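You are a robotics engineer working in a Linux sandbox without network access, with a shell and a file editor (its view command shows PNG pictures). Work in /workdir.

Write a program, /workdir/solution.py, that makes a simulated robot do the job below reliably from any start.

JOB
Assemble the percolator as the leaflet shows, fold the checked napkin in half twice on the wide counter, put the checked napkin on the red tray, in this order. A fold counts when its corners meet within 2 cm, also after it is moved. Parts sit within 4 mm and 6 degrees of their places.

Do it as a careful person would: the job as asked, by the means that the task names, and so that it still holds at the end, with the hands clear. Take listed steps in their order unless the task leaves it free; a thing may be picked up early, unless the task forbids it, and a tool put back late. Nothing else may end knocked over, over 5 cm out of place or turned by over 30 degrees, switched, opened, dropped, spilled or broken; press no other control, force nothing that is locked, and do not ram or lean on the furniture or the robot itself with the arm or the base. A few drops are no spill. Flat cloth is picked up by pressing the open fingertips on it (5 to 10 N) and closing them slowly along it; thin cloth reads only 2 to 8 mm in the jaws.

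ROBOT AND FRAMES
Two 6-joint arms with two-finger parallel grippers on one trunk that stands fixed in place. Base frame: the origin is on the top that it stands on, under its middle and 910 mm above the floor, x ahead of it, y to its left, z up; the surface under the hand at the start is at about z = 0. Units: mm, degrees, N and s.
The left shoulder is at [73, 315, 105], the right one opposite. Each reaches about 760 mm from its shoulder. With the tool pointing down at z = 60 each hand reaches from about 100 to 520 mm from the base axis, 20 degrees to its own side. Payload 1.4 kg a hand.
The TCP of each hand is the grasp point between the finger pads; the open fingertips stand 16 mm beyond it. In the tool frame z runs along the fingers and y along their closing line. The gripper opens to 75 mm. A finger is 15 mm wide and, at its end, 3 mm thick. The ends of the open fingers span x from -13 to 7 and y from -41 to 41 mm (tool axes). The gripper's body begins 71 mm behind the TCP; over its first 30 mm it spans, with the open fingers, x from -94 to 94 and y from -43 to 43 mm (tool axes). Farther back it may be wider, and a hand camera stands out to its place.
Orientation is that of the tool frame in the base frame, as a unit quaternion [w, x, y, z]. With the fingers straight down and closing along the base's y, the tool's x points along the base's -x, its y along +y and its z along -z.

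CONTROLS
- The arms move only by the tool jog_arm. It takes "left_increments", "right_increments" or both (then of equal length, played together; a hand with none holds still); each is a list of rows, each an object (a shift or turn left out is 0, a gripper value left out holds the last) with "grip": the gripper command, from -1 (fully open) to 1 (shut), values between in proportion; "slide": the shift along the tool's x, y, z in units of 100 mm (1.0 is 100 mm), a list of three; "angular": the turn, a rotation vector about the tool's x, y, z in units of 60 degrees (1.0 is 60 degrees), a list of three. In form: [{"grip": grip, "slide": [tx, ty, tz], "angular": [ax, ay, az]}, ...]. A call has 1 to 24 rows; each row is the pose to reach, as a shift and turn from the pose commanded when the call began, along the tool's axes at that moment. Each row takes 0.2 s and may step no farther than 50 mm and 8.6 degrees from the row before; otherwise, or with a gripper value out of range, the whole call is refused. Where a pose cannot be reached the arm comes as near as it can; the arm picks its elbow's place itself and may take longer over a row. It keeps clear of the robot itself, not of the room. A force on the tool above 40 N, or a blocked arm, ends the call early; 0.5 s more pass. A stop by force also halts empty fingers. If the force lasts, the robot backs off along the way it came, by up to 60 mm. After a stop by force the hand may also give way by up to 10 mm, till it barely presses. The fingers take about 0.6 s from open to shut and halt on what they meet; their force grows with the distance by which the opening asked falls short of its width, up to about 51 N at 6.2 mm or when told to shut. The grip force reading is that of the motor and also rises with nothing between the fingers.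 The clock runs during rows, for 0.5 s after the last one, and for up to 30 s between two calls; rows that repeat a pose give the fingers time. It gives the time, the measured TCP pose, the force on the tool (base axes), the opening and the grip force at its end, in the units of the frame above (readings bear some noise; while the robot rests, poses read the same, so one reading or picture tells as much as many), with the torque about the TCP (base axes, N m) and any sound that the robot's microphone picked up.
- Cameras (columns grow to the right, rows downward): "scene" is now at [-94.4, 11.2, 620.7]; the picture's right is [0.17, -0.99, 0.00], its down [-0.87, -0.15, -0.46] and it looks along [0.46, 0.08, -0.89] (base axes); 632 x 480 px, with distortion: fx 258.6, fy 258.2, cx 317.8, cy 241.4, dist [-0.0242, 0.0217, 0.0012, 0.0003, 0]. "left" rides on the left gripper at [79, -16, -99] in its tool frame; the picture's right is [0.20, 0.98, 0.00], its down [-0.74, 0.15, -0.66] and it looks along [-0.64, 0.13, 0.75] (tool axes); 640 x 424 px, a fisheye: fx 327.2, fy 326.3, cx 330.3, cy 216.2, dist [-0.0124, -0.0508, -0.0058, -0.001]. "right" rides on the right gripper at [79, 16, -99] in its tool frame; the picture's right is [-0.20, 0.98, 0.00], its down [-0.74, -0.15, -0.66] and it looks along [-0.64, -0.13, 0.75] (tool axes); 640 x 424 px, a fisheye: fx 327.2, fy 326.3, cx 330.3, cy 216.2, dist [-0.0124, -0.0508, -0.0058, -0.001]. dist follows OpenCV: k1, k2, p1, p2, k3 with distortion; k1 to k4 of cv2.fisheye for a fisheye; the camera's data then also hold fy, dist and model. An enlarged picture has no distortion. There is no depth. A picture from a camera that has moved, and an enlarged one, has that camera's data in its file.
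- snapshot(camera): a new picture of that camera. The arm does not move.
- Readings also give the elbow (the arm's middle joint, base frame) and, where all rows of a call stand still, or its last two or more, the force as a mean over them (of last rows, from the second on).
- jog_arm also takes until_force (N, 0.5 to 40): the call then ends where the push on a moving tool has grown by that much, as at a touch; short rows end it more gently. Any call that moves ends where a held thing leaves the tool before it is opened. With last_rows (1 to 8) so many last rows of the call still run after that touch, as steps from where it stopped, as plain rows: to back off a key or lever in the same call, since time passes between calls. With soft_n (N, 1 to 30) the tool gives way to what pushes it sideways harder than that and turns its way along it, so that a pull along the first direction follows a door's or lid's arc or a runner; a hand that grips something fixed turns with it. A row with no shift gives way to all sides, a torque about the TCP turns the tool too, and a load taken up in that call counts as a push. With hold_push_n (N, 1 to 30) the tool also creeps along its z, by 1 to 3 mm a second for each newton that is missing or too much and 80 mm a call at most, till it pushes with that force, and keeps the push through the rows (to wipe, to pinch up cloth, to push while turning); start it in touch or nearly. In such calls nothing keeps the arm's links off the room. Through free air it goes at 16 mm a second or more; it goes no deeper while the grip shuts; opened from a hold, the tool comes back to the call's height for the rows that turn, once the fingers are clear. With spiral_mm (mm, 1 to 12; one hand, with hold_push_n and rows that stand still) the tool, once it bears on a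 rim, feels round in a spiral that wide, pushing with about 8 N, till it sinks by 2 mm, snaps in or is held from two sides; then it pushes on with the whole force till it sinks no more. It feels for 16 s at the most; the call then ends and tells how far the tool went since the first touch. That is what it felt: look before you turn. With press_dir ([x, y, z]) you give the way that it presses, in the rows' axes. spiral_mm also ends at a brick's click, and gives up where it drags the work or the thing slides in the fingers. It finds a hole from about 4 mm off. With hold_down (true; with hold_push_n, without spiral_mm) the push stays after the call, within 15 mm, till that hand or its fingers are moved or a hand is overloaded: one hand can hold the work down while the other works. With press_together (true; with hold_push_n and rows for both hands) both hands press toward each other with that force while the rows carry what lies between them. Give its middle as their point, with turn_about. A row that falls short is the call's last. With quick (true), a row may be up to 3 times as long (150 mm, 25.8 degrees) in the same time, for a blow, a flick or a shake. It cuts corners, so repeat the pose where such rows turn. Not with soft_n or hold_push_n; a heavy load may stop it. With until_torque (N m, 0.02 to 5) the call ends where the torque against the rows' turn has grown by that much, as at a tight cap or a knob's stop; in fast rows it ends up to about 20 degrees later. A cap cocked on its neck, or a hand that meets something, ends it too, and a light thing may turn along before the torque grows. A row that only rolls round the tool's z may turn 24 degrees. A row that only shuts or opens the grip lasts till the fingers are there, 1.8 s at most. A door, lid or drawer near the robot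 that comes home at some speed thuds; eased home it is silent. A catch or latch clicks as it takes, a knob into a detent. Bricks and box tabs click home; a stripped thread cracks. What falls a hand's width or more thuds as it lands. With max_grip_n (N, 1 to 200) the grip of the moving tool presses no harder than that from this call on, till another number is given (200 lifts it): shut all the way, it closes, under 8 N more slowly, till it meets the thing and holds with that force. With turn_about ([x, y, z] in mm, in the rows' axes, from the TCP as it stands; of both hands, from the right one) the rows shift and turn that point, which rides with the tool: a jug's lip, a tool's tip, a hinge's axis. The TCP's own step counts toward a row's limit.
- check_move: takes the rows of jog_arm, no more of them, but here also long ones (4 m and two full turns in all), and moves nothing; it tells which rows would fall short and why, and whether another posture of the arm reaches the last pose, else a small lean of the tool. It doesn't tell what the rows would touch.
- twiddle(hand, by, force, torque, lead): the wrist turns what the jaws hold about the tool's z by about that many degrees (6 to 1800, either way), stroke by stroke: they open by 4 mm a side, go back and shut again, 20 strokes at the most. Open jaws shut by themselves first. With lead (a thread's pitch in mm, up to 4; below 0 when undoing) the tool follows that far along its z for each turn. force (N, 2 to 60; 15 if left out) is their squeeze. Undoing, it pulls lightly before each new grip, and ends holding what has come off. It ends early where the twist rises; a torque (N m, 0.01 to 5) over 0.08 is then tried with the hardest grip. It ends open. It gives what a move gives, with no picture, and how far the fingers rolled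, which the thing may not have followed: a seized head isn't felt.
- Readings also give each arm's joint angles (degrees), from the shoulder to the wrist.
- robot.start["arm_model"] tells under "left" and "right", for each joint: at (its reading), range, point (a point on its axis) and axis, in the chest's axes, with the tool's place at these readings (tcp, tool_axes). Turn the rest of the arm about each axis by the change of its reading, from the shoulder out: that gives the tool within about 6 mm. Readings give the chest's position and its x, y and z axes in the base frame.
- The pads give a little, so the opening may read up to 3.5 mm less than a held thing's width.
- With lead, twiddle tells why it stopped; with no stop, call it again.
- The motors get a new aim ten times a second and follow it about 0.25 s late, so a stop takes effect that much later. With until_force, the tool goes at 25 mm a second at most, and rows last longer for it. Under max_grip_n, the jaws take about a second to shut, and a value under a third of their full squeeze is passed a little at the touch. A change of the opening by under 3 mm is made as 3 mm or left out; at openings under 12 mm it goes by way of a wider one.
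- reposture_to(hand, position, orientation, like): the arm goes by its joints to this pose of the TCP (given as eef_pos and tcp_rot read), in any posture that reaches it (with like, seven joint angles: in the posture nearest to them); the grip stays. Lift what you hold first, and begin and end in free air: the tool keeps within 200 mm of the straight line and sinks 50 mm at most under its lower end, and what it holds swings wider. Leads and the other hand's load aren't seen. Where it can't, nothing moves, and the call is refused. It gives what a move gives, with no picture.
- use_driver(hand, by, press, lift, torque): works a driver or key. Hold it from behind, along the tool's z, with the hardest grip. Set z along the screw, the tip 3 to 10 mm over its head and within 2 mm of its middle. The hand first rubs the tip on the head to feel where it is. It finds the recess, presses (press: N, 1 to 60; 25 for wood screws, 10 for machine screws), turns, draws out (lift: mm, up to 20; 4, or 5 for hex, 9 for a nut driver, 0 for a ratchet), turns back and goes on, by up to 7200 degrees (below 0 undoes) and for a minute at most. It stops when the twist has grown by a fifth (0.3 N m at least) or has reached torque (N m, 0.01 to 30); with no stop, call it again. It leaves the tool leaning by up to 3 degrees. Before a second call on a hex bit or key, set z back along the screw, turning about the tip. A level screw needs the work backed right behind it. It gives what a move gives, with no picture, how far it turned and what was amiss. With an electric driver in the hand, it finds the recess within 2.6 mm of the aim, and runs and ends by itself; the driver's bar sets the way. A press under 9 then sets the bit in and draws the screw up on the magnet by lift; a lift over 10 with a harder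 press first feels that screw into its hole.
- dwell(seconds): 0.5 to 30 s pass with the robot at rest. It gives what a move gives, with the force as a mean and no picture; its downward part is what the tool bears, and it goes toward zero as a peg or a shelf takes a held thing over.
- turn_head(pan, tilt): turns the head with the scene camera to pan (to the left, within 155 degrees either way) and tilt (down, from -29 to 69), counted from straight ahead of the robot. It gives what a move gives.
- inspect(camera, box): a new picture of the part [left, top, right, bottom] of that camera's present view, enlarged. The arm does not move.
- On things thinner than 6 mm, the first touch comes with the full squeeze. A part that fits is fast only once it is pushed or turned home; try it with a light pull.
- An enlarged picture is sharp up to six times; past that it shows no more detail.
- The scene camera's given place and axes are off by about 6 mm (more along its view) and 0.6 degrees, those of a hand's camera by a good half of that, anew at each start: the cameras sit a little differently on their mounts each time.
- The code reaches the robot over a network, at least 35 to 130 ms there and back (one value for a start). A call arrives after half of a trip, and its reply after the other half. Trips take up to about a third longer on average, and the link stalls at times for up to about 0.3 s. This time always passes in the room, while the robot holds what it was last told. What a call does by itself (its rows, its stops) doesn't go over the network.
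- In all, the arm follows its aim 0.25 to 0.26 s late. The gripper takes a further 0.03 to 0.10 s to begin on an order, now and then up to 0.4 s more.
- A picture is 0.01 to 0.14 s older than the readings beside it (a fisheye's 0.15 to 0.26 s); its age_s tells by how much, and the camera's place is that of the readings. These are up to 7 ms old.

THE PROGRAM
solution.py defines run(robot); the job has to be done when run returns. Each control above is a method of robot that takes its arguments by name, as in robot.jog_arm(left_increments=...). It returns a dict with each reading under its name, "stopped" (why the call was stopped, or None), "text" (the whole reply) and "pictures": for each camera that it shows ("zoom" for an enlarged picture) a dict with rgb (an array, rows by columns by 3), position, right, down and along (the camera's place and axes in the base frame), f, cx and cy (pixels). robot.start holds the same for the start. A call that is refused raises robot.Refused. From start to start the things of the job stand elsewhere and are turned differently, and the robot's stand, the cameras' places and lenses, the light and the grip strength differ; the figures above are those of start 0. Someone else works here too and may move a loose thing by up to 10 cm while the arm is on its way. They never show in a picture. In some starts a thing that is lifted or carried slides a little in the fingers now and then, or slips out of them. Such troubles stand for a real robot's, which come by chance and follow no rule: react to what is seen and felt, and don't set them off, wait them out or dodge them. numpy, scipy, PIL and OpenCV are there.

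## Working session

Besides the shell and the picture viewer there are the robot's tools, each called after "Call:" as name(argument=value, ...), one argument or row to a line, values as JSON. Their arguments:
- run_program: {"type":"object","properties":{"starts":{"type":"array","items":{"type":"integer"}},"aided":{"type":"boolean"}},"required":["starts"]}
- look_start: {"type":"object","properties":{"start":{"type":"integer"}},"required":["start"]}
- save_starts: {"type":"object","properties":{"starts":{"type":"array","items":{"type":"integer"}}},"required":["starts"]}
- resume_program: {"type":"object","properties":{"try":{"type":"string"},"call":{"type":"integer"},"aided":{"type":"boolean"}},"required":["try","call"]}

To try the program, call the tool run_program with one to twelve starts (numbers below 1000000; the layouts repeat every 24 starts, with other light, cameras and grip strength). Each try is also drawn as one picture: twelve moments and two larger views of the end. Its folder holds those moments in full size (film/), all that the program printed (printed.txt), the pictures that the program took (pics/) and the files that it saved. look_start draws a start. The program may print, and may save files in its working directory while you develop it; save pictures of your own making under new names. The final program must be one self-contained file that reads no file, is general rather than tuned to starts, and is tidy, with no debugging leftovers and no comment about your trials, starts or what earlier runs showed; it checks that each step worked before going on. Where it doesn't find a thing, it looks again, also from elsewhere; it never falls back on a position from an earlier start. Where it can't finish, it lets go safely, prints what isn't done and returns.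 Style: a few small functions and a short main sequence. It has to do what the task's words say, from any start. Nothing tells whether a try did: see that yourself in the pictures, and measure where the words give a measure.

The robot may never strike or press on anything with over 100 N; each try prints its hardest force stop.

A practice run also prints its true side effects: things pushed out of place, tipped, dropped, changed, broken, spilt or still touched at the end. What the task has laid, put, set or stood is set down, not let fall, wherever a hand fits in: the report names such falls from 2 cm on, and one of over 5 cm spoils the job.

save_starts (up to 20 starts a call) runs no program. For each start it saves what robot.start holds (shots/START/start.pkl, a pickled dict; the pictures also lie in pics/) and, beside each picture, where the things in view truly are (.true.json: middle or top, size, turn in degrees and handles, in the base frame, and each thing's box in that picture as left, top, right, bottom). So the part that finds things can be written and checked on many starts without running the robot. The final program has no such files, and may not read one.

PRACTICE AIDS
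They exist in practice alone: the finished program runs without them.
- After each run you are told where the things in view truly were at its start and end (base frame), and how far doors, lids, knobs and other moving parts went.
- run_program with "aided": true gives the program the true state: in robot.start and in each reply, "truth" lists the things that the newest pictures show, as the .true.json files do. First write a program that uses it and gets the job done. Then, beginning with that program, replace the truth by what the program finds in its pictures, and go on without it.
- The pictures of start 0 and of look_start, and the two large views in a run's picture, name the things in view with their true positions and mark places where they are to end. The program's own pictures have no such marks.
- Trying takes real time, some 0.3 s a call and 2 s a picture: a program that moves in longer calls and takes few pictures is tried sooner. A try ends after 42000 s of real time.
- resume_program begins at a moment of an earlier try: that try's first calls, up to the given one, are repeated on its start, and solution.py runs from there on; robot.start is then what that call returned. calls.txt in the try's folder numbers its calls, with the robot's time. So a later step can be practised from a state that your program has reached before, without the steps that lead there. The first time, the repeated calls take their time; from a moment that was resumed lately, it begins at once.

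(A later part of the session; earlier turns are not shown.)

View /workdir/pics/m.png

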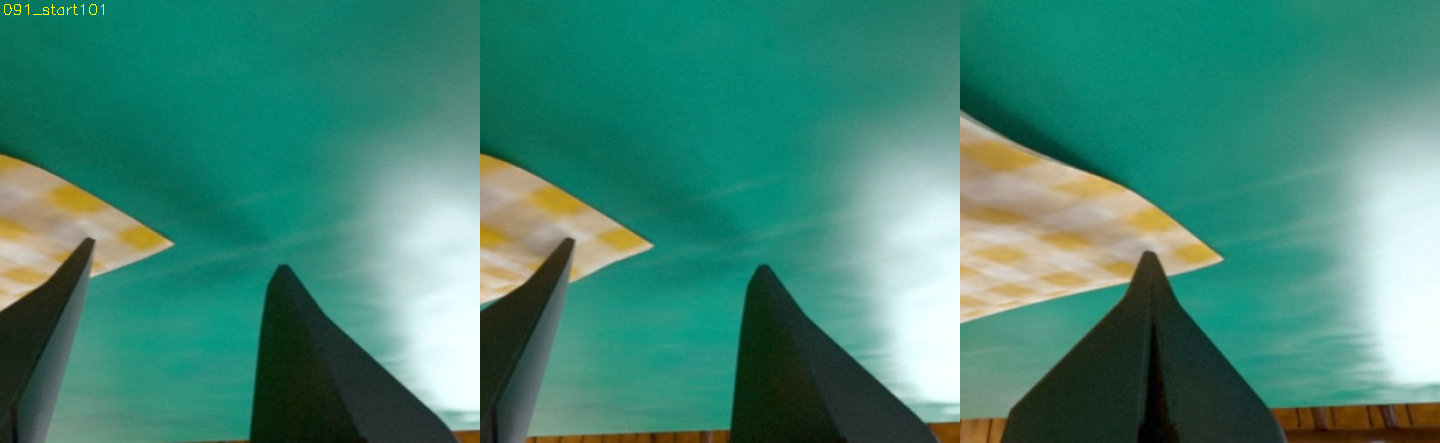

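```bash
cd /workdir && ls dev dev/src && cat dev/m_k18.py && cat dev/m_lib.py
```

```text
dev:
__pycache__
asm.py
base.py
build.py
cal.pkl
cal0.pkl
cal1.pkl
cal2.pkl
cal4.pkl
cal_0.pkl
cal_101.pkl
cal_113.pkl
cal_12.pkl
cal_125.pkl
cal_17.pkl
cal_19.pkl
cal_2.pkl
cal_28.pkl
cal_29.pkl
cal_3.pkl
cal_4.pkl
cal_41.pkl
cal_42.pkl
cal_51.pkl
cal_53.pkl
cal_75.pkl
cal_77.pkl
cal_89.pkl
cal_9.pkl
cal_90.pkl
cal_99.pkl
calls.py
cam.py
dims.py
ed.py
errs.py
fing.py
kin.py
layouts.py
lib.py
m_asm.py
m_c1.py
m_c2.py
m_f1.py
m_f2.py
m_k1.py
m_k10.py
m_k11.py
m_k12.py
m_k13.py
m_k14.py
m_k15.py
m_k16.py
m_k17.py
m_k18.py
m_k2.py
m_k3.py
m_k4.py
m_k5.py
m_k6.py
m_k7.py
m_k8.py
m_k9.py
m_lib.py
m_p1.py
m_t.py
off.py
ov.py
parts.py
play.py
pnp.pkl
pnp.py
pnp2.pkl
pnp2.py
reg.pkl
reg.py
rig.py
rings.py
src
src_ctx5
src_ctx7a
src_ctx8a
src_ctx8b
src_ctx9a
t1.py
t2.py
t3.py
t4.py
t5.py
t6.py
t7.py
tune.py
tune2.py

dev/src:
a_geometry.py
b_robot.py
c_parts.py
d_assembly.py
e_cloth_vision.py
f_folding.py
g_delivery.py
z_main.py
def roll(rig, arm, way, opening):
    rows = [jog_row(inv(arm.pose) @ shift(arm.pose, way * (opening - max(width, 8)) / 2), width) for width in (*range(opening, 12, -4), 0, 0, 0)]
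    try:
        if not rig.jog({arm: rows}, hold_push_n=PRESS, press_dir=downward(arm)): rig.jaws(arm, 0, 0)
    except Trouble: rig.jaws(arm, 0, 0)

def save(rig, v, t): cv2.imwrite(f's{rig.robot.n:03d}_{t}.jpg', cv2.resize(v.rgb[..., ::-1].astype(np.uint8), (632, 480)))

def outermost(rim, way):
    reach = rim @ way
    return rim[reach > reach.max() - 2].mean(0) + 2 * way

def spun(T, turn):
    R = T[:3, :3] @ rotvec(np.radians(turn))
    return rigid(R, apply(T, TIP) - R @ TIP)

def nearest_poses(ideals, poses, posts):
    def rate(arm, T):
        room, body = arm.clearance(T, posts)
        return T, body, room, (np.degrees(norm(gap(T, ideals[arm])[3:])) / 20) ** 2 + 0.5 * max(15 - room, 0)
    def total(state):
        bodies = [s[1] for s in state.values()]; a, b = bodies[0][:, None], bodies[-1]
        apart = np.min(norm(a[..., :3] - b[:, :3]) - a[..., 3] - b[:, 3])
        return sum(s[3] for s in state.values()) + 0.5 * max(65 - apart, 0)
    state = {}
    for arm, T in ideals.items():
        p = apply(T, TIP)
        state[arm] = rate(arm, shift(poses[arm], p - apply(poses[arm], TIP)))
    for step in (32, 16, 8, 4):
        while True:
            trials = [{**state, arm: rate(arm, spun(state[arm][0], way * step))} for arm in state for way in np.r_[np.eye(3), -np.eye(3)]]
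            best = min(trials, key=total)
            if total(best) > total(state) - 0.01: break
            state = best
    say('  near', *[(round(np.degrees(norm(gap(s[0], ideals[a])[3:]))), round(heading(s[0][:3, 2])), round(np.degrees(np.arcsin(-s[0][2, 2]))), round(np.degrees(np.arcsin(abs(s[0][2, 1])))), round(s[2])) for a, s in state.items()])
    return {arm: s[0] for arm, s in state.items()}

ALPHA = {'left': 55, 'right': -15}
def carry(self, stages, f, step=12):
    rig = self.rig; poses = [{a: a.pose for a in stages[0][0]}]
    for points, tilt, swing in stages:
        poses.append(quiet(nearest_poses, {a: slanted(a, p, f, ALPHA[a.side], tilt, swing) for a, p in points.items()}, poses[-1], self.napkin.posts))
    rig.go({a: [P[a] for P in poses[1:]] for a in poses[0]}, step=step, turn=6); rig.settle(poses[-1], 2.5)
def flip(self):
    rig, napkin = self.rig, self.napkin
    A, B = rig.left, rig.right; f = napkin.forward; left = np.cross(UP, f); W = 52; C0 = napkin.C; M = np.c_[-f, left, UP]
    NK, ND, D, K = napkin.corners; d = unit(-f - left); pin = K - f * 28 - left * 17
    def rel(tag, *pts, n=2):
        C = nap(rig)[0]
        if C is not None: say(tag, str(((C[[0, 3, 1, 2][:n]] - C0[0]) @ M).round().astype(int).tolist()).replace(' ', ''), *[((p - D) @ M).round().astype(int) for p in pts], '#', rig.robot.n)
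    rel('start', pin, n=4)
    T = slanted(B, D + M @ [35, 20, 45], f, 0, -15, 25)
    rig.go({B: B.swing(B.raised(T, 220))}, width=60)
    for z in (120, 45): rig.go({B: B.raised(T, z)}); napkin.check([B], .5)
    rig.rise(B, 200); rig.park()
    T = tilted(A.raised(tips_at(pin - d * W / 2, heading(f) - 45, 20), 4), d, -2.5)
    rig.go({A: A.swing(A.raised(T, 210))}, width=W)
    for z in (100, 45): rig.go({A: A.raised(T, z)}); napkin.check([A], .5)
    rig.settle({A: A.raised(T, 26)}, step=25); rig.settle({A: shift(T, UP * 4)}, 3, step=8); close(A, 'b'); rig.push(A, 6, 8, hold_down=True); close(A, 'b')
    rel(f'pin {A.moment @ np.cross(d, UP):.2f}', A.tip - pin + d * W / 2 + D)
    at = A.pose
    for w in (W - 12, W - 24, W - 36, 0):
        miss = (gap(A.pose, shift(at, d * (W - max(w, 6)) / 2))[:3] @ d) * d; w0 = A.width
        try: rig.jog({A: [jog_row(inv(A.pose) @ shift(A.pose, miss * k), w + (w0 - w) * (1 - k) * (w > 0)) for k in (.33, .67, 1, 1)]}, hold_push_n=6, press_dir=downward(A), hold_down=True)
        except Trouble: pass
    rig.jaws(A, 0, 0); close(A, 'b'); rel(f'A {A.width}', A.tip - pin + D); pin = A.tip * FLAT
    rig.go({A: shift(A.pose, UP * 40 + d * 8)}, step=10)
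    carry(self, [({A: pin + d * 25 + UP * 65}, 0, 25)], f, 10)
    for more in range(0, 60, 12):
        carry(self, [({A: pin + d * (55 + more * .8) + UP * (95 + more)}, 0, 20)], f, 10)
        grid = plane(napkin.middle - 260, napkin.middle + 260, 1, 1); view = rig.scene(napkin.middle[0] + np.array([-190, 260]), napkin.middle[1] + np.array([-130, 100]))
        rim = silhouette(layers(view, grid)); tip, near = outermost(rim, unit(f * .4 - left)), outermost(rim, d)
        ray = tip + np.arange(100)[:, None] * (view.eye - tip) / view.eye[2]
        corner = ray[np.argmin(np.abs((ray - near) @ f - (D - ND) @ f + 4 + 0.24 * ray[:, 2]))]
        rel('lift', corner)
        if corner[2] > 40: break
    save(rig, rig.scene(D[0] + np.array([-130, 30]), D[1] + np.array([-40, 190]), (0, 110)), 's'); keep(rig)
    if corner[2] < 30: raise Trouble('low')
    p = corner + M @ [24, 24, -6]; T = nearest_poses({B: slanted(B, p, f, 0, -25, 40)}, {B: slanted(B, p, f, 0, 0, 10)}, napkin.posts)[B]; back = shift(T, -T[:3, 2] * 55); back = B.raised(back, apply(back, TIP)[2])
    rig.go({B: B.swing(B.raised(slanted(B, p, f, 0, 0, 20), 200))}, width=60); rig.settle({B: back}, step=25)
    rig.settle({B: T}, step=10); close(B, 'c'); rig.jaws(B, 45, 30, 15, 0, 0); close(B, 'd'); rel(f'held {B.width}', B.tip)
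    if B.width < 1: raise Trouble('empty')
    span = norm(A.tip - B.tip) + 12; say('span', span)
    def pair(b, f, tilt): return {A: b + np.cross(UP, f) * span, B: b}
    b = pin - left * span
    carry(self, [(pair(b + f * x + UP * z, f, t), t, 0) for x, z, t in [(-30, 100, -30), (-10, 135, -15), (5, 155, 0)]], f); hand(B, 'e')
    spot = (D + K) / 2 - f * 200; view = rig.scene(spot[0] + np.array([-110, 110]), spot[1] + np.array([-140, 140]))
    rim = silhouette(layers(view, plane(spot - [120, 160, 0], spot + [70, 160, 0], 1, 1)))
    low = {a: outermost(rim, unit(left * a.sign - f)) for a in rig.arms}; rel('up', B.tip, *low.values(), n=4); keep(rig)
    across = unit(low[A] - low[B]); g = np.cross(across, UP); b = low[B] + g * 33 + across * 20
    carry(self, [(pair(b + g * x + UP * z, g, t), min(t, 50), 0) for x, z, t in [(115, 150, 15), (70, 125, 35), (28, 78, 60), (8, 40, 80), (0, 22, 90)]], g); close(B, 'g'); close(A, 'g'); rel('down', B.tip, n=4)
    self.let_go()
    napkin.look(); rel('end', n=4)
def run(robot):
    if robot.start['t'] > 1: rig = resume(robot); napkin = Napkin(rig); quiet(napkin.look); napkin.posts = posts(rig)
    else: rig, napkin = setup(robot)
    rig.on_cloth = True; F = Folding(napkin)
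    try:
        if robot.start['t'] < 1: quiet(F.fold, (16, 16), 0, 50, 26); napkin.look(); F.turn(); keep(rig)
        flip(F)
    except Trouble as t: say('FAILED', t)
def nap(rig):
    t = [t for t in rig.robot.truth if t['name'] == 'checked napkin']
    return (np.array(t[0]['own_corners']), {k: v for k, v in t[0].items() if k not in ('name', 'own_corners', 'box')}) if t else (None, None)
def start_no(): return int(os.getcwd().split('start')[-1].split('_')[0])
def variant(): return start_no() // 24
def shot(rig, tag, full=False):
    v = rig.scene((110, 600), (-460, 60)); C, t = nap(rig)
    if tag != 'x': cv2.imwrite(f's{rig.robot.n:03d}_{tag}.jpg', cv2.resize(v.rgb[..., ::-1].astype(np.uint8), (632, 480)))
    if C is not None and tag == 'look': say(tag, str(C.astype(int).tolist()).replace(' ', ''), norm(C - np.roll(C, -1, 0)).round(), norm(C[:2] - C[2:]).round(), 'z', t['top_z'], '#', rig.robot.n)
    return v
def hand(arm, tag):
    cv2.imwrite(f's{arm.rig.robot.n:03d}_{tag}.jpg', arm.look().rgb[..., ::-1].astype(np.uint8))
def keep(rig): pickle.dump(([(a.offsets, a.bias, a.mount, a.cov) for a in rig.arms], dict(rig.robot.start)), open(f'/workdir/dev/cal_{start_no()}.pkl', 'wb'))
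def resume(robot):
    cal, start = pickle.load(open(f'/workdir/dev/cal_{start_no()}.pkl', 'rb')); log = Log(robot); now = log.start; log.start = start; rig = Rig(log)
    for a, c in zip(rig.arms, cal): a.offsets, a.bias, a.mount, a.cov = c; a.update(now)
    return rig
def close(arm, tag):
    v = arm.look(apply(arm.pose, lattice((-30, 50), (-60, 60), (-10, 20)))); cv2.imwrite(f's{arm.rig.robot.n:03d}_{tag}.jpg', cv2.resize(v.rgb[..., ::-1].astype(np.uint8), (632, 480)))
def run_no(): return int(os.path.basename(os.getcwd().split('_start')[0]))
def report(N):
    C, t = nap(N.rig)
    if C is None: say('look', N.middle[:2].round(), N.sides.round(), '#', N.rig.robot.n); return
    D = norm(C[:, None] - C); f = N.forward; rel = (C - C.mean(0)) @ np.c_[f, np.cross(UP, f)]
    say('look', N.middle[:2].round(), round(heading(f)), N.sides.round(), 'gaps', *[round(d) for d in D[np.triu_indices(4, 1)] if d < 200], str(rel.round().astype(int).tolist()).replace(' ', '') if D.max() < 200 else str(np.round((C[np.argsort(C[:, 2])[::-1]][[0]] * 0 + C[[2, 3] if D[1, 2] < 200 else [1, 3]] - C[[1, 0] if D[1, 2] < 200 else [0, 2]]) @ np.c_[f, np.cross(UP, f)]).astype(int).tolist()).replace(' ', '') * int(np.sort(D[0])[1] < 200), 'z', round(t['top_z']), '#', N.rig.robot.n)
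    return C
def setup(robot):
    global LID
    rig = Rig(Log(robot)); warm_up(rig); napkin = Napkin(rig); napkin.look()
    LID, keepit = POT, LID; napkin.posts = obstacles(rig); LID = keepit
    return rig, napkin
def quiet(f, *a):
    QUIET[0] = 1
    try: return f(*a)
    finally: QUIET[0] = 0
def tent(N):
    rig = N.rig; [hand(a, 't') for a in rig.arms]; C = nap(rig)[0]
    if C is None or N.C is None: return
    second = N.sides[1] < 250; pairs = [(rig.right, 3, 2), (rig.right, 0, 1)] if second else [(rig.right, 1, 2), (rig.left, 0, 3)]
    say('tent', *[f'{norm(C[j] - a.tip):.0f}-{norm(C[i] - a.tip):.0f}' for a, i, j in pairs], 'z', *[round(a.tip[2]) for a in rig.arms], '#', rig.robot.n)
def laid(N):
    rig = N.rig; close(rig.right, 'q'); C = nap(rig)[0]
    if C is not None and N.sides[1] < 250: say('laid', C.mean(0)[:2].round(), str((C - C.mean(0))[:, :2].round().astype(int).tolist()).replace(' ', ''), *[a.tip.round() for a in rig.arms])
def hung(N):
    rig = N.rig
    if N.sides[1] > 250: return
    hand(rig.right, 'h'); C = nap(rig)[0]
    if C is not None: say('hung', str((C - rig.right.tip).round().astype(int).tolist()).replace(' ', ''), round(rig.left.tip[2]))
def posts(rig):
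    global LID
    if start_no() in (3, 29, 42): return obstacles(rig)
    LID, keepit = POT, LID; p = obstacles(rig); LID = keepit; return p
```

```bash
cd /workdir && cat dev/src/a_geometry.py dev/src/b_robot.py
```

```text
"""Assemble the percolator, fold the checked napkin twice and lay it on the red tray."""
import os, pickle  # dbg
import re
from collections import namedtuple
from contextlib import suppress

import cv2
import numpy as np
from scipy.ndimage import grey_erosion, uniform_filter1d
from scipy.spatial.transform import Rotation

UP = np.array([0.0, 0.0, 1.0])
FLAT = np.array([1.0, 1.0, 0.0])


class Trouble(Exception):
    """A step went wrong in a way that may be worth another attempt."""


def attempt(step, *arguments, tries):
    """Do a step, beginning it anew after trouble."""
    for left in reversed(range(tries)):
        try:
            return step(*arguments)
        except Trouble as trouble:
            say('TROUBLE', step.__name__, trouble)  # dbg
            if not left:
                raise
            print(f'Trying again: {trouble}')


QUIET = [0]  # dbg
def say(*a):  # dbg
    with np.printoptions(precision=1, suppress=True, linewidth=200), open('asm.txt' if QUIET[0] else 'out.txt', 'a') as f:  # dbg
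        print(' '.join(' '.join(f'{x:.2f}' if isinstance(x, (float, np.floating)) else str(x) for x in a).split()), file=f)  # dbg
# ---------------------------------------------------------------- geometry

def rigid(R=np.eye(3), p=(0, 0, 0)):
    T = np.eye(4)
    T[:3, :3], T[:3, 3] = R, p
    return T


def inv(T):
    return rigid(T[:3, :3].T, -T[:3, :3].T @ T[:3, 3])


def apply(T, points):
    return np.asarray(points, float) @ T[:3, :3].T + T[:3, 3]


def rotvec(v):
    return Rotation.from_rotvec(v).as_matrix()


def turn_of(R):
    return Rotation.from_matrix(R).as_rotvec()


def about_z(degrees):
    return rotvec(UP * np.radians(degrees))


def norm(v):
    return np.linalg.norm(v, axis=-1)


def unit(v):
    return np.asarray(v, float) / np.linalg.norm(v)


def heading(v):
    return np.degrees(np.arctan2(v[1], v[0]))


def towards(degrees):
    return about_z(degrees)[:, 0]


def at_height(p, z):
    return np.array([p[0], p[1], z], float)


def shift(T, d):
    return rigid(T[:3, :3], T[:3, 3] + d)


def gap(A, B):
    """Shift and turn (base axes) that lead from pose A to pose B."""
    return np.r_[B[:3, 3] - A[:3, 3], turn_of(B[:3, :3] @ A[:3, :3].T)]


def nudge(T, d):
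    return rigid(rotvec(d[3:]) @ T[:3, :3], T[:3, 3] + d[:3])


def line(A, B, step):
    d = gap(A, B)
    n = int(norm(d[:3]) / step) + 1
    return [nudge(A, d * (i + 1) / n) for i in range(n)]


def circle(centre, radius, n=24):
    a = np.linspace(0, 2 * np.pi, n, endpoint=False)
    return np.asarray(centre, float) + radius * np.c_[np.cos(a), np.sin(a), 0 * a]


def lattice(*axes):
    return np.array(np.meshgrid(*axes, indexing='ij'), float).reshape(len(axes), -1).T


def plane(lo, hi, z, res):
    x, y = np.meshgrid(np.arange(lo[0], hi[0], res), np.arange(lo[1], hi[1], res), indexing='ij')
    return np.dstack([x, y, 0 * x + z])


TIP = np.array([-3.0, 0.0, 16.0])  # between the fingertips, in the tool frame


def tips_at(p, yaw, lean=0):
    """Tool pose with the fingertips at p, pointing down but leaning towards yaw."""
    R = Rotation.from_euler('ZY', [yaw, 180 - lean], degrees=True).as_matrix()
    return rigid(R, np.asarray(p, float) - R @ TIP)


def tilted(T, way, degrees):
    """The tool pose T, turned about its fingertips so that it points more that way."""
    R = rotvec(np.cross(way, UP) * np.radians(degrees)) @ T[:3, :3]
    return rigid(R, apply(T, TIP) - R @ TIP)


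# ---------------------------------------------------------------- pictures

def sample(image, uv):
    """The image's values at the pixels uv; NaN outside it."""
    uv = np.asarray(uv, np.float32)
    return cv2.remap(image, uv[..., 0], uv[..., 1], cv2.INTER_LINEAR,
                     borderMode=cv2.BORDER_CONSTANT, borderValue=(np.nan,) * 4)


def blur(image, sigma):
    return cv2.GaussianBlur(image.astype(np.float32), (0, 0), sigma)


class View:
    """A picture with its camera, and a mask of what is hidden by the hand or its load."""

    def __init__(self, picture):
        self.rgb = picture['rgb'].astype(np.float32)
        self.hidden = np.zeros(self.rgb.shape[:2], np.uint8)
        self.f = np.array([picture['f'], picture.get('fy', picture['f'])])
        self.centre = np.array([picture['cx'], picture['cy']])
        self.model, self.k = picture.get('model'), picture.get('dist')
        axes = np.array([picture['right'], picture['down'], picture['along']]).T
        self.pose = rigid(Rotation.from_matrix(axes).as_matrix(), picture['position'])

    @property
    def eye(self):
        return self.pose[:3, 3]

    def pixels(self, points):
        c, k = (np.asarray(points, float) - self.eye) @ self.pose[:3, :3], self.k
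        if self.model == 'fisheye':
            r = np.hypot(c[..., 0], c[..., 1]) + 1e-9
            t = np.arctan2(r, c[..., 2])
            xy = c[..., :2] * (t * np.polyval([*k[::-1], 1], np.minimum(t, 1.3) ** 2) / r)[..., None]
        else:
            xy = c[..., :2] / np.maximum(c[..., 2:], 1e-3)
            if self.model == 'radial':
                r2 = np.sum(xy * xy, -1, keepdims=True)
                p = np.array([k[3], k[2]])
                xy = xy * (np.polyval([k[4], k[1], k[0], 1], r2) + 2 * (xy @ p)[..., None]) + p * r2
        return xy * self.f + self.centre

    def box(self, points):
        """The part of the picture that holds these points."""
        uv, size = self.pixels(points), np.array(self.rgb.shape[1::-1])
        lo = np.clip(uv.min(0), 0, size - 60)
        return [int(u) for u in (*lo, *np.clip(uv.max(0), lo + 60, size))]

    def hide(self, points):
        hull = cv2.convexHull(np.clip(self.pixels(points), -3000, 3000).astype(np.int32))
        cv2.fillConvexPoly(self.hidden, hull, 1)

    def top_down(self, grid):
        """The colours at the points of a level grid; NaN where they aren't seen."""
        image = sample(np.where(self.hidden[..., None] > 0, np.float32('nan'), self.rgb), self.pixels(grid))
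        d = grid - self.eye
        image[(-d[..., 2] < 0.25 * norm(d)) | (d @ self.pose[:3, 2] < 0.45 * norm(d))] = np.nan
        return image


# ---------------------------------------------------------------- the robot

JOINTS = [0, 1, 3, 4, 5, 6]  # the joints that move
DRIFT = np.diag(np.r_[np.full(6, np.radians(0.15)), 2, 2, 2] ** 2)
FINGER = np.array([(x, y, z) for z, xs, ys in ((17.5, (7, -9), (-1, 3.5)), (-45, (8, -60), (-1.5, 20)))
                   for x in xs for y in ys])
FINGER_OUTLINES = [  # (y, z) of the open fingers' edges as the left camera sees them against the tool's plane x = 0
    np.array([(-53.9, -23.2), (-46.9, -4.7), (-44.4, 10.3), (-42.4, 23.3), (-40.9, 24.1),
              (-39.4, 23.3), (-36.7, 10.3), (-34.9, -4.7), (-33.7, -23.2)]),
    np.array([(27, -23.2), (30.7, -4.7), (35, 11.5), (41, 22.8), (43.2, 24.8),
              (44.7, 23.5), (46.7, 11.5), (49.7, -4.7), (57, -21.2)])]
HAND_BALLS = np.array([(-15, 22, -25, 24), (-15, -22, -25, 24), (-25, 30, -85, 30), (-25, -30, -85, 30),
                       (-44, 0, -125, 42), (30, 0, -120, 15), (80, 0, -114, 32)], float)


def read_pose(reply, side):
    w, x, y, z = reply[side + '_tcp_rot']
    return rigid(Rotation.from_quat([x, y, z, w]).as_matrix(), reply[side + '_eef_pos'])


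class Arm:
    """One arm. Its true pose is the read one with joint offsets and a shift that are learnt from pictures."""

    def __init__(self, rig, side):
        start = rig.robot.start
        model, chest = start['arm_model'][side], np.array(start['chest position'])
        self.rig, self.side, self.sign = rig, side, 1 if side == 'left' else -1
        self.zero, self.limits = np.radians(model['at'])[JOINTS], np.radians(model['range'])[JOINTS]
        self.points = np.array(model['point'])[JOINTS] + chest
        self.axes = np.array([unit(model['axis'][j]) for j in JOINTS])
        self.tool = rigid(Rotation.from_matrix(np.array(model['tool_axes']).T).as_matrix(), model['tcp'] + chest)
        self.base = self.points[0] * FLAT
        self.log = []  # dbg
        self.lens = View(start['pictures'][side])
        self.camera = inv(read_pose(start, side)) @ self.lens.pose
        self.offsets, self.bias, self.mount = np.zeros(6), np.zeros(3), np.zeros(3)
        self.cov = np.diag(np.r_[np.radians([1.5, 2, 2, 4, 3, 4]), 8, 8, 3] ** 2)

    def chain(self, q):
        """The tool's pose, its Jacobian and the joints' places at the angles q."""
        T, axes, points = np.eye(4), [], []
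        for axis, point, angle in zip(self.axes, self.points, q - self.zero):
            axes.append(T[:3, :3] @ axis)
            points.append(apply(T, point))
            R = rotvec(axis * angle)
            T = T @ rigid(R, point - R @ point)
        T = T @ self.tool
        return T, np.c_[np.cross(axes, T[:3, 3] - points), axes].T, np.array(points)

    def invert(self, T, q):
        weight = np.array([1, 1, 1, 200, 200, 200])
        for _ in range(40):
            now, J, _ = self.chain(q)
            e, J = gap(now, T) * weight, J * weight[:, None]
            if np.abs(e).max() < 0.05:
                break
            dq = np.linalg.solve(J.T @ J + 25 * np.eye(6), J.T @ e)
            q = q + dq * min(1, 0.4 / np.abs(dq).max())
        return q, np.abs(e).max() < 0.5

    def solve(self, T):
        """The joint readings for the true pose T, and the degrees they have to spare."""
        q, found = self.invert(shift(T, -self.bias), np.radians([self.bearing(T[:3, 3]), 25, 80, 70, 90, 0]))
        q = q - self.offsets
        return q, np.degrees(min(*(q - self.limits[:, 0]), *(self.limits[:, 1] - q))) if found else -99

    def update(self, reply):
        self.read, self.width = read_pose(reply, self.side), reply[self.side + '_width']
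        self.moment = np.array(reply[self.side + '_moment'])
        self.q = self.invert(self.read, np.radians(reply[self.side + '_joint angles'])[JOINTS])[0]

    @property
    def pose(self):
        return shift(self.chain(self.q + self.offsets)[0], self.bias)

    @property
    def tip(self):
        return apply(self.pose, TIP)

    def bearing(self, p):
        return heading(p - self.base)

    def raised(self, T, z):
        """The pose T with its tips at the height z, leaning outward by as much more as the joints need."""
        p = at_height(apply(T, TIP), z)
        for angle in np.arange(0, 90, 2):
            pose = tilted(shift(T, p - apply(T, TIP)), towards(self.bearing(p)), angle)
            if self.solve(pose)[1] > 3:
                return pose
        raise Trouble(f'the {self.side} hand cannot reach {np.round(p)}')

    def swing(self, goal):
        """A path to the goal that curves round the arm's base."""
        ends = [(self.bearing(T[:3, 3]), norm((T[:3, 3] - self.base)[:2]), T[2, 3]) for T in (self.pose, goal)]
        first, last = (about_z(-end[0]) @ T[:3, :3] for end, T in zip(ends, (self.pose, goal)))
        turn = turn_of(last @ first.T)
        return [rigid(about_z(a) @ rotvec(turn * i / 4) @ first, self.base + r * towards(a) + UP * z)
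                for i, (a, r, z) in enumerate(np.linspace(*ends, 5))][1:]

    def clearance(self, T, posts=()):
        """The room (mm) between the hand at T and its own arm or the posts (place, radius, top), and the hand as balls."""
        q, spare = self.solve(T)
        shoulder, elbow, *wrist = self.chain(q)[2][1:5]
        balls, radii = np.vstack([apply(T, HAND_BALLS[:, :3]), wrist]), np.r_[HAND_BALLS[:, 3], 45, 42]
        link = elbow - shoulder
        along = np.clip((balls - shoulder) @ link / (link @ link), 0, 1)
        room = [norm(balls - shoulder - along[:, None] * link) - 36, np.r_[999, 999, balls[2:, 2]]]
        for place, radius, top in (*posts, (self.base, 58, 150)):
            room.append(np.hypot(np.maximum(norm((balls - place)[:, :2]) - radius, 0), np.maximum(balls[:, 2] - top, 0)))
        return min(np.min(room - radii), 3 * spare) if spare > 2 else spare - 100, np.c_[balls, radii]

    def sensitivity(self, p):
        """How the place and turn of the hand at the point p depend on the offsets and the shift."""
        T, J, _ = self.chain(self.q + self.offsets)
        J[:3] += np.cross(J[3:].T, p - T[:3, 3]).T
        return np.c_[J, np.eye(6, 3)]

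    def learn(self, p, error, sigma):
        """Kalman update with the seen error of the hand's place and turn at the point p."""
        H, cov = self.sensitivity(p), self.cov + DRIFT
        gain = cov @ H.T @ np.linalg.inv(H @ cov @ H.T + np.diag(sigma) ** 2)
        step = gain @ error
        self.offsets, self.bias, self.cov = self.offsets + step[:6], self.bias + step[6:], cov - gain @ H @ cov

    def learn_height(self, p, z, sigma):
        self.learn(p, [0, 0, z - p[2], 0, 0, 0], [99, 99, sigma, 1, 1, 1])

    def look(self, points=None):
        """A picture of the hand's camera, enlarged on the points if there are any."""
        robot = self.rig.robot
        self.lens.pose = self.pose @ shift(self.camera, self.mount)
        if points is None:
            view = View(robot.snapshot(camera=self.side)['pictures'][self.side])
        else:
            view = View(robot.inspect(camera=self.side, box=self.lens.box(points))['pictures']['zoom'])
        view.pose = self.pose @ shift(inv(self.read) @ view.pose, self.mount)
        for sign in (-1, 1):
            view.hide(apply(self.pose, (FINGER + [0, self.width / 2, 0]) * [1, sign, 1]))
        return view

    def find_mount(self):
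        """Work out where the camera sits from where it shows the fully open fingers."""
        view, mirror = self.look(), np.array([1, self.sign, 1])
        grid = np.roll(plane((-75, -45), (75, 40), 0, 0.25), 1, -1) * mirror
        image = np.sqrt(np.nan_to_num(sample(view.rgb, view.pixels(apply(self.pose, grid)))))
        gy, gz = np.gradient(cv2.GaussianBlur(image, (0, 0), 1.5), axis=(0, 1))
        eye, rows, values = apply(inv(self.pose), view.eye), [], []
        for outline in FINGER_OUTLINES:
            score = 0
            for a, b in zip(outline, outline[1:]):
                t = unit(b - a)
                edge = np.sqrt(norm(gy * t[1] - gz * t[0])) - 0.5 * np.sqrt(norm(gy * t[0] + gz * t[1]))
                for i, j in np.round((np.linspace(a, b, 10)[1:-1] + [75, 45]) * 4).astype(int):
                    score = score + edge[i - 48:i + 49, j - 48:j + 49]
            seen = np.array(np.unravel_index(cv2.GaussianBlur(score, (0, 0), 1).argmax(), score.shape)) / 4 - 12
            ray = unit(np.r_[0, outline[4] + seen] * mirror - eye)
            rows.append(np.eye(3) - np.outer(ray, ray))
            values.append(rows[-1] @ (np.r_[0, outline[4]] * mirror - eye))
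        A, b = np.vstack(rows), np.concatenate(values)
        move = np.linalg.solve(A.T @ A + 0.0025 * np.eye(3), A.T @ b)
        say('mount', self.side, move, np.abs(A @ move - b).max())  # dbg
        if np.abs(A @ move - b).max() > 0.8:
            return False
        self.mount = self.mount + move
        return True


class Rig:
    """Both arms and the scene camera."""

    def __init__(self, robot):
        self.robot, self.clicked, self.on_cloth = robot, False, False
        self.arms = self.left, self.right = Arm(self, 'left'), Arm(self, 'right')
        self.lens = View(robot.start['pictures']['scene'])
        for arm in self.arms:
            arm.update(robot.start)

    def jog(self, rows, **options):
        """Play the rows, and tell whether all of them ran. Cloth that springs off the pads merely ends the call."""
        try:
            reply = self.robot.jog_arm(**{arm.side + '_increments': r for arm, r in rows.items()}, **options)
        except self.robot.Refused as refusal:
            say('REFUSED', str(refusal)[:200])  # dbg
            raise Trouble(str(refusal))
        for arm in self.arms:
            arm.update(reply)
        self.clicked |= bool(re.search('^heard.*(snap|click)', reply['text'], re.MULTILINE))
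        notes = [l[:230] for l in reply['text'].split('\n') if 'reach' in l or 'leant' in l or l.startswith('heard')]  # dbg
        if reply['stopped'] or notes: say('NOTE', str(reply['stopped'])[:130], notes)  # dbg
        if reply['stopped'] and not (self.on_cloth and 'left the tool' in reply['stopped']):
            raise Trouble(reply['stopped'])
        return not reply['stopped']

    def go(self, paths, step=40, turn=8, width=None, **options):
        """Lead the arms together through their true poses, by at most `step` mm and `turn` degrees a row."""
        arms = list(paths)
        origin = now = [arm.read for arm in arms]
        rows, stages = [], list(zip(*(path if isinstance(path, list) else [path] for path in paths.values())))
        for goals in stages:
            gaps = np.array([gap(T, arm.chain(arm.solve(goal)[0])[0]) for arm, T, goal in zip(arms, now, goals)])
            n = int(max(*norm(gaps[:, :3]) / step, *np.degrees(norm(gaps[:, 3:])) / turn)) + 1
            rows += [[nudge(T, d * (i + 1) / n) for T, d in zip(now, gaps)] for i in range(n)]
            now = rows[-1]
        while rows:
            batch = {arm: [jog_row(inv(origin[k]) @ row[k], width) for row in rows[:24]] for k, arm in enumerate(arms)}
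            if self.jog(batch, **options):
                origin, rows = rows[:24][-1], rows[24:]
            else:
                passed = np.argmin([norm(gap(arms[0].pose, goals[0])) for goals in stages])
                return self.go(dict(zip(arms, map(list, zip(*stages[passed:])))), step, turn, width, **options)

    def settle(self, goals, tolerance=1.5, **options):
        """Go to the goals, and make up for what the soft joints fall short by."""
        self.go(goals, **options)
        for _ in range(2):
            short = {arm: T for arm, T in goals.items()
                     if norm(gap(arm.pose, T) * [1, 1, 1, 100, 100, 100]) > tolerance}
            if short:
                self.go(short)

    def jaws(self, arm, *widths):
        self.jog({arm: [jog_row(np.eye(4), width) for width in widths]})

    def push(self, arm, force, rows, **options):
        """Press straight down with that force for so many rows."""
        self.jog({arm: [jog_row(np.eye(4), None)] * rows}, hold_push_n=force, press_dir=downward(arm), **options)

    def level(self, arms, force):
        """Rock the open, pressing hands till the fingertips of each bear about alike."""
        for arm in list(arms) * 8:
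            axis = unit(np.cross(arm.pose[:3, 1], UP))
            excess = arm.moment @ axis / max(force * arm.width / 2000, 0.2)
            if abs(excess) > 0.4:
                arm.log.append(round(100 * arm.moment @ axis))  # dbg
                goal = tilted(arm.pose, np.cross(UP, axis), np.clip(excess * abs(excess), -0.6, 0.6))
                self.jog({arm: [jog_row(inv(arm.pose) @ goal, None)] * 2},
                         hold_push_n=force, press_dir=downward(arm), hold_down=True)

    def touch(self, arm, z, force=3, rows=5):
        """Lower the fingertips on to a surface at the height z, and learn the hand's height from it."""
        self.push(arm, force, rows)
        corners = apply(arm.pose, lattice((-8, 6), (-arm.width / 2, arm.width / 2), [16]))
        say('  touch', arm.side, corners[:, 2].min() - z)  # dbg
        arm.learn_height(corners[corners[:, 2].argmin()], z, 0.3)

    def rise(self, arm, z):
        """Take the hand straight up to the height z, leaning it as far as that needs."""
        if arm.tip[2] < z:
            self.go({arm: [arm.raised(arm.pose, h) for h in np.linspace(arm.tip[2], z, 4)[1:]]}, step=25)

    def park(self):
        """Hold the hands high, out of the scene camera's way."""
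        goals = {arm: tips_at(arm.base + [280, 0, 375], 0, 70) for arm in self.arms}
        self.go({arm: arm.swing(T) for arm, T in goals.items() if norm(gap(arm.pose, T)[:3]) > 30}, step=45)

    def scene(self, xs, ys, zs=(0,)):
        """An enlarged picture of the scene camera that holds this region."""
        return View(self.robot.inspect(camera='scene', box=self.lens.box(lattice(xs, ys, zs)))['pictures']['zoom'])


def downward(*arms):
    """The way down in the tools' axes."""
    return unit(-sum(arm.pose[2, :3] for arm in arms)).tolist()


def jog_row(T, width):
    row = {'slide': (T[:3, 3] / 100).tolist(), 'angular': (np.degrees(turn_of(T[:3, :3])) / 60).tolist()}
    if width is not None:
        row['grip'] = float(1 - 2 * width / 75)
    return row
```

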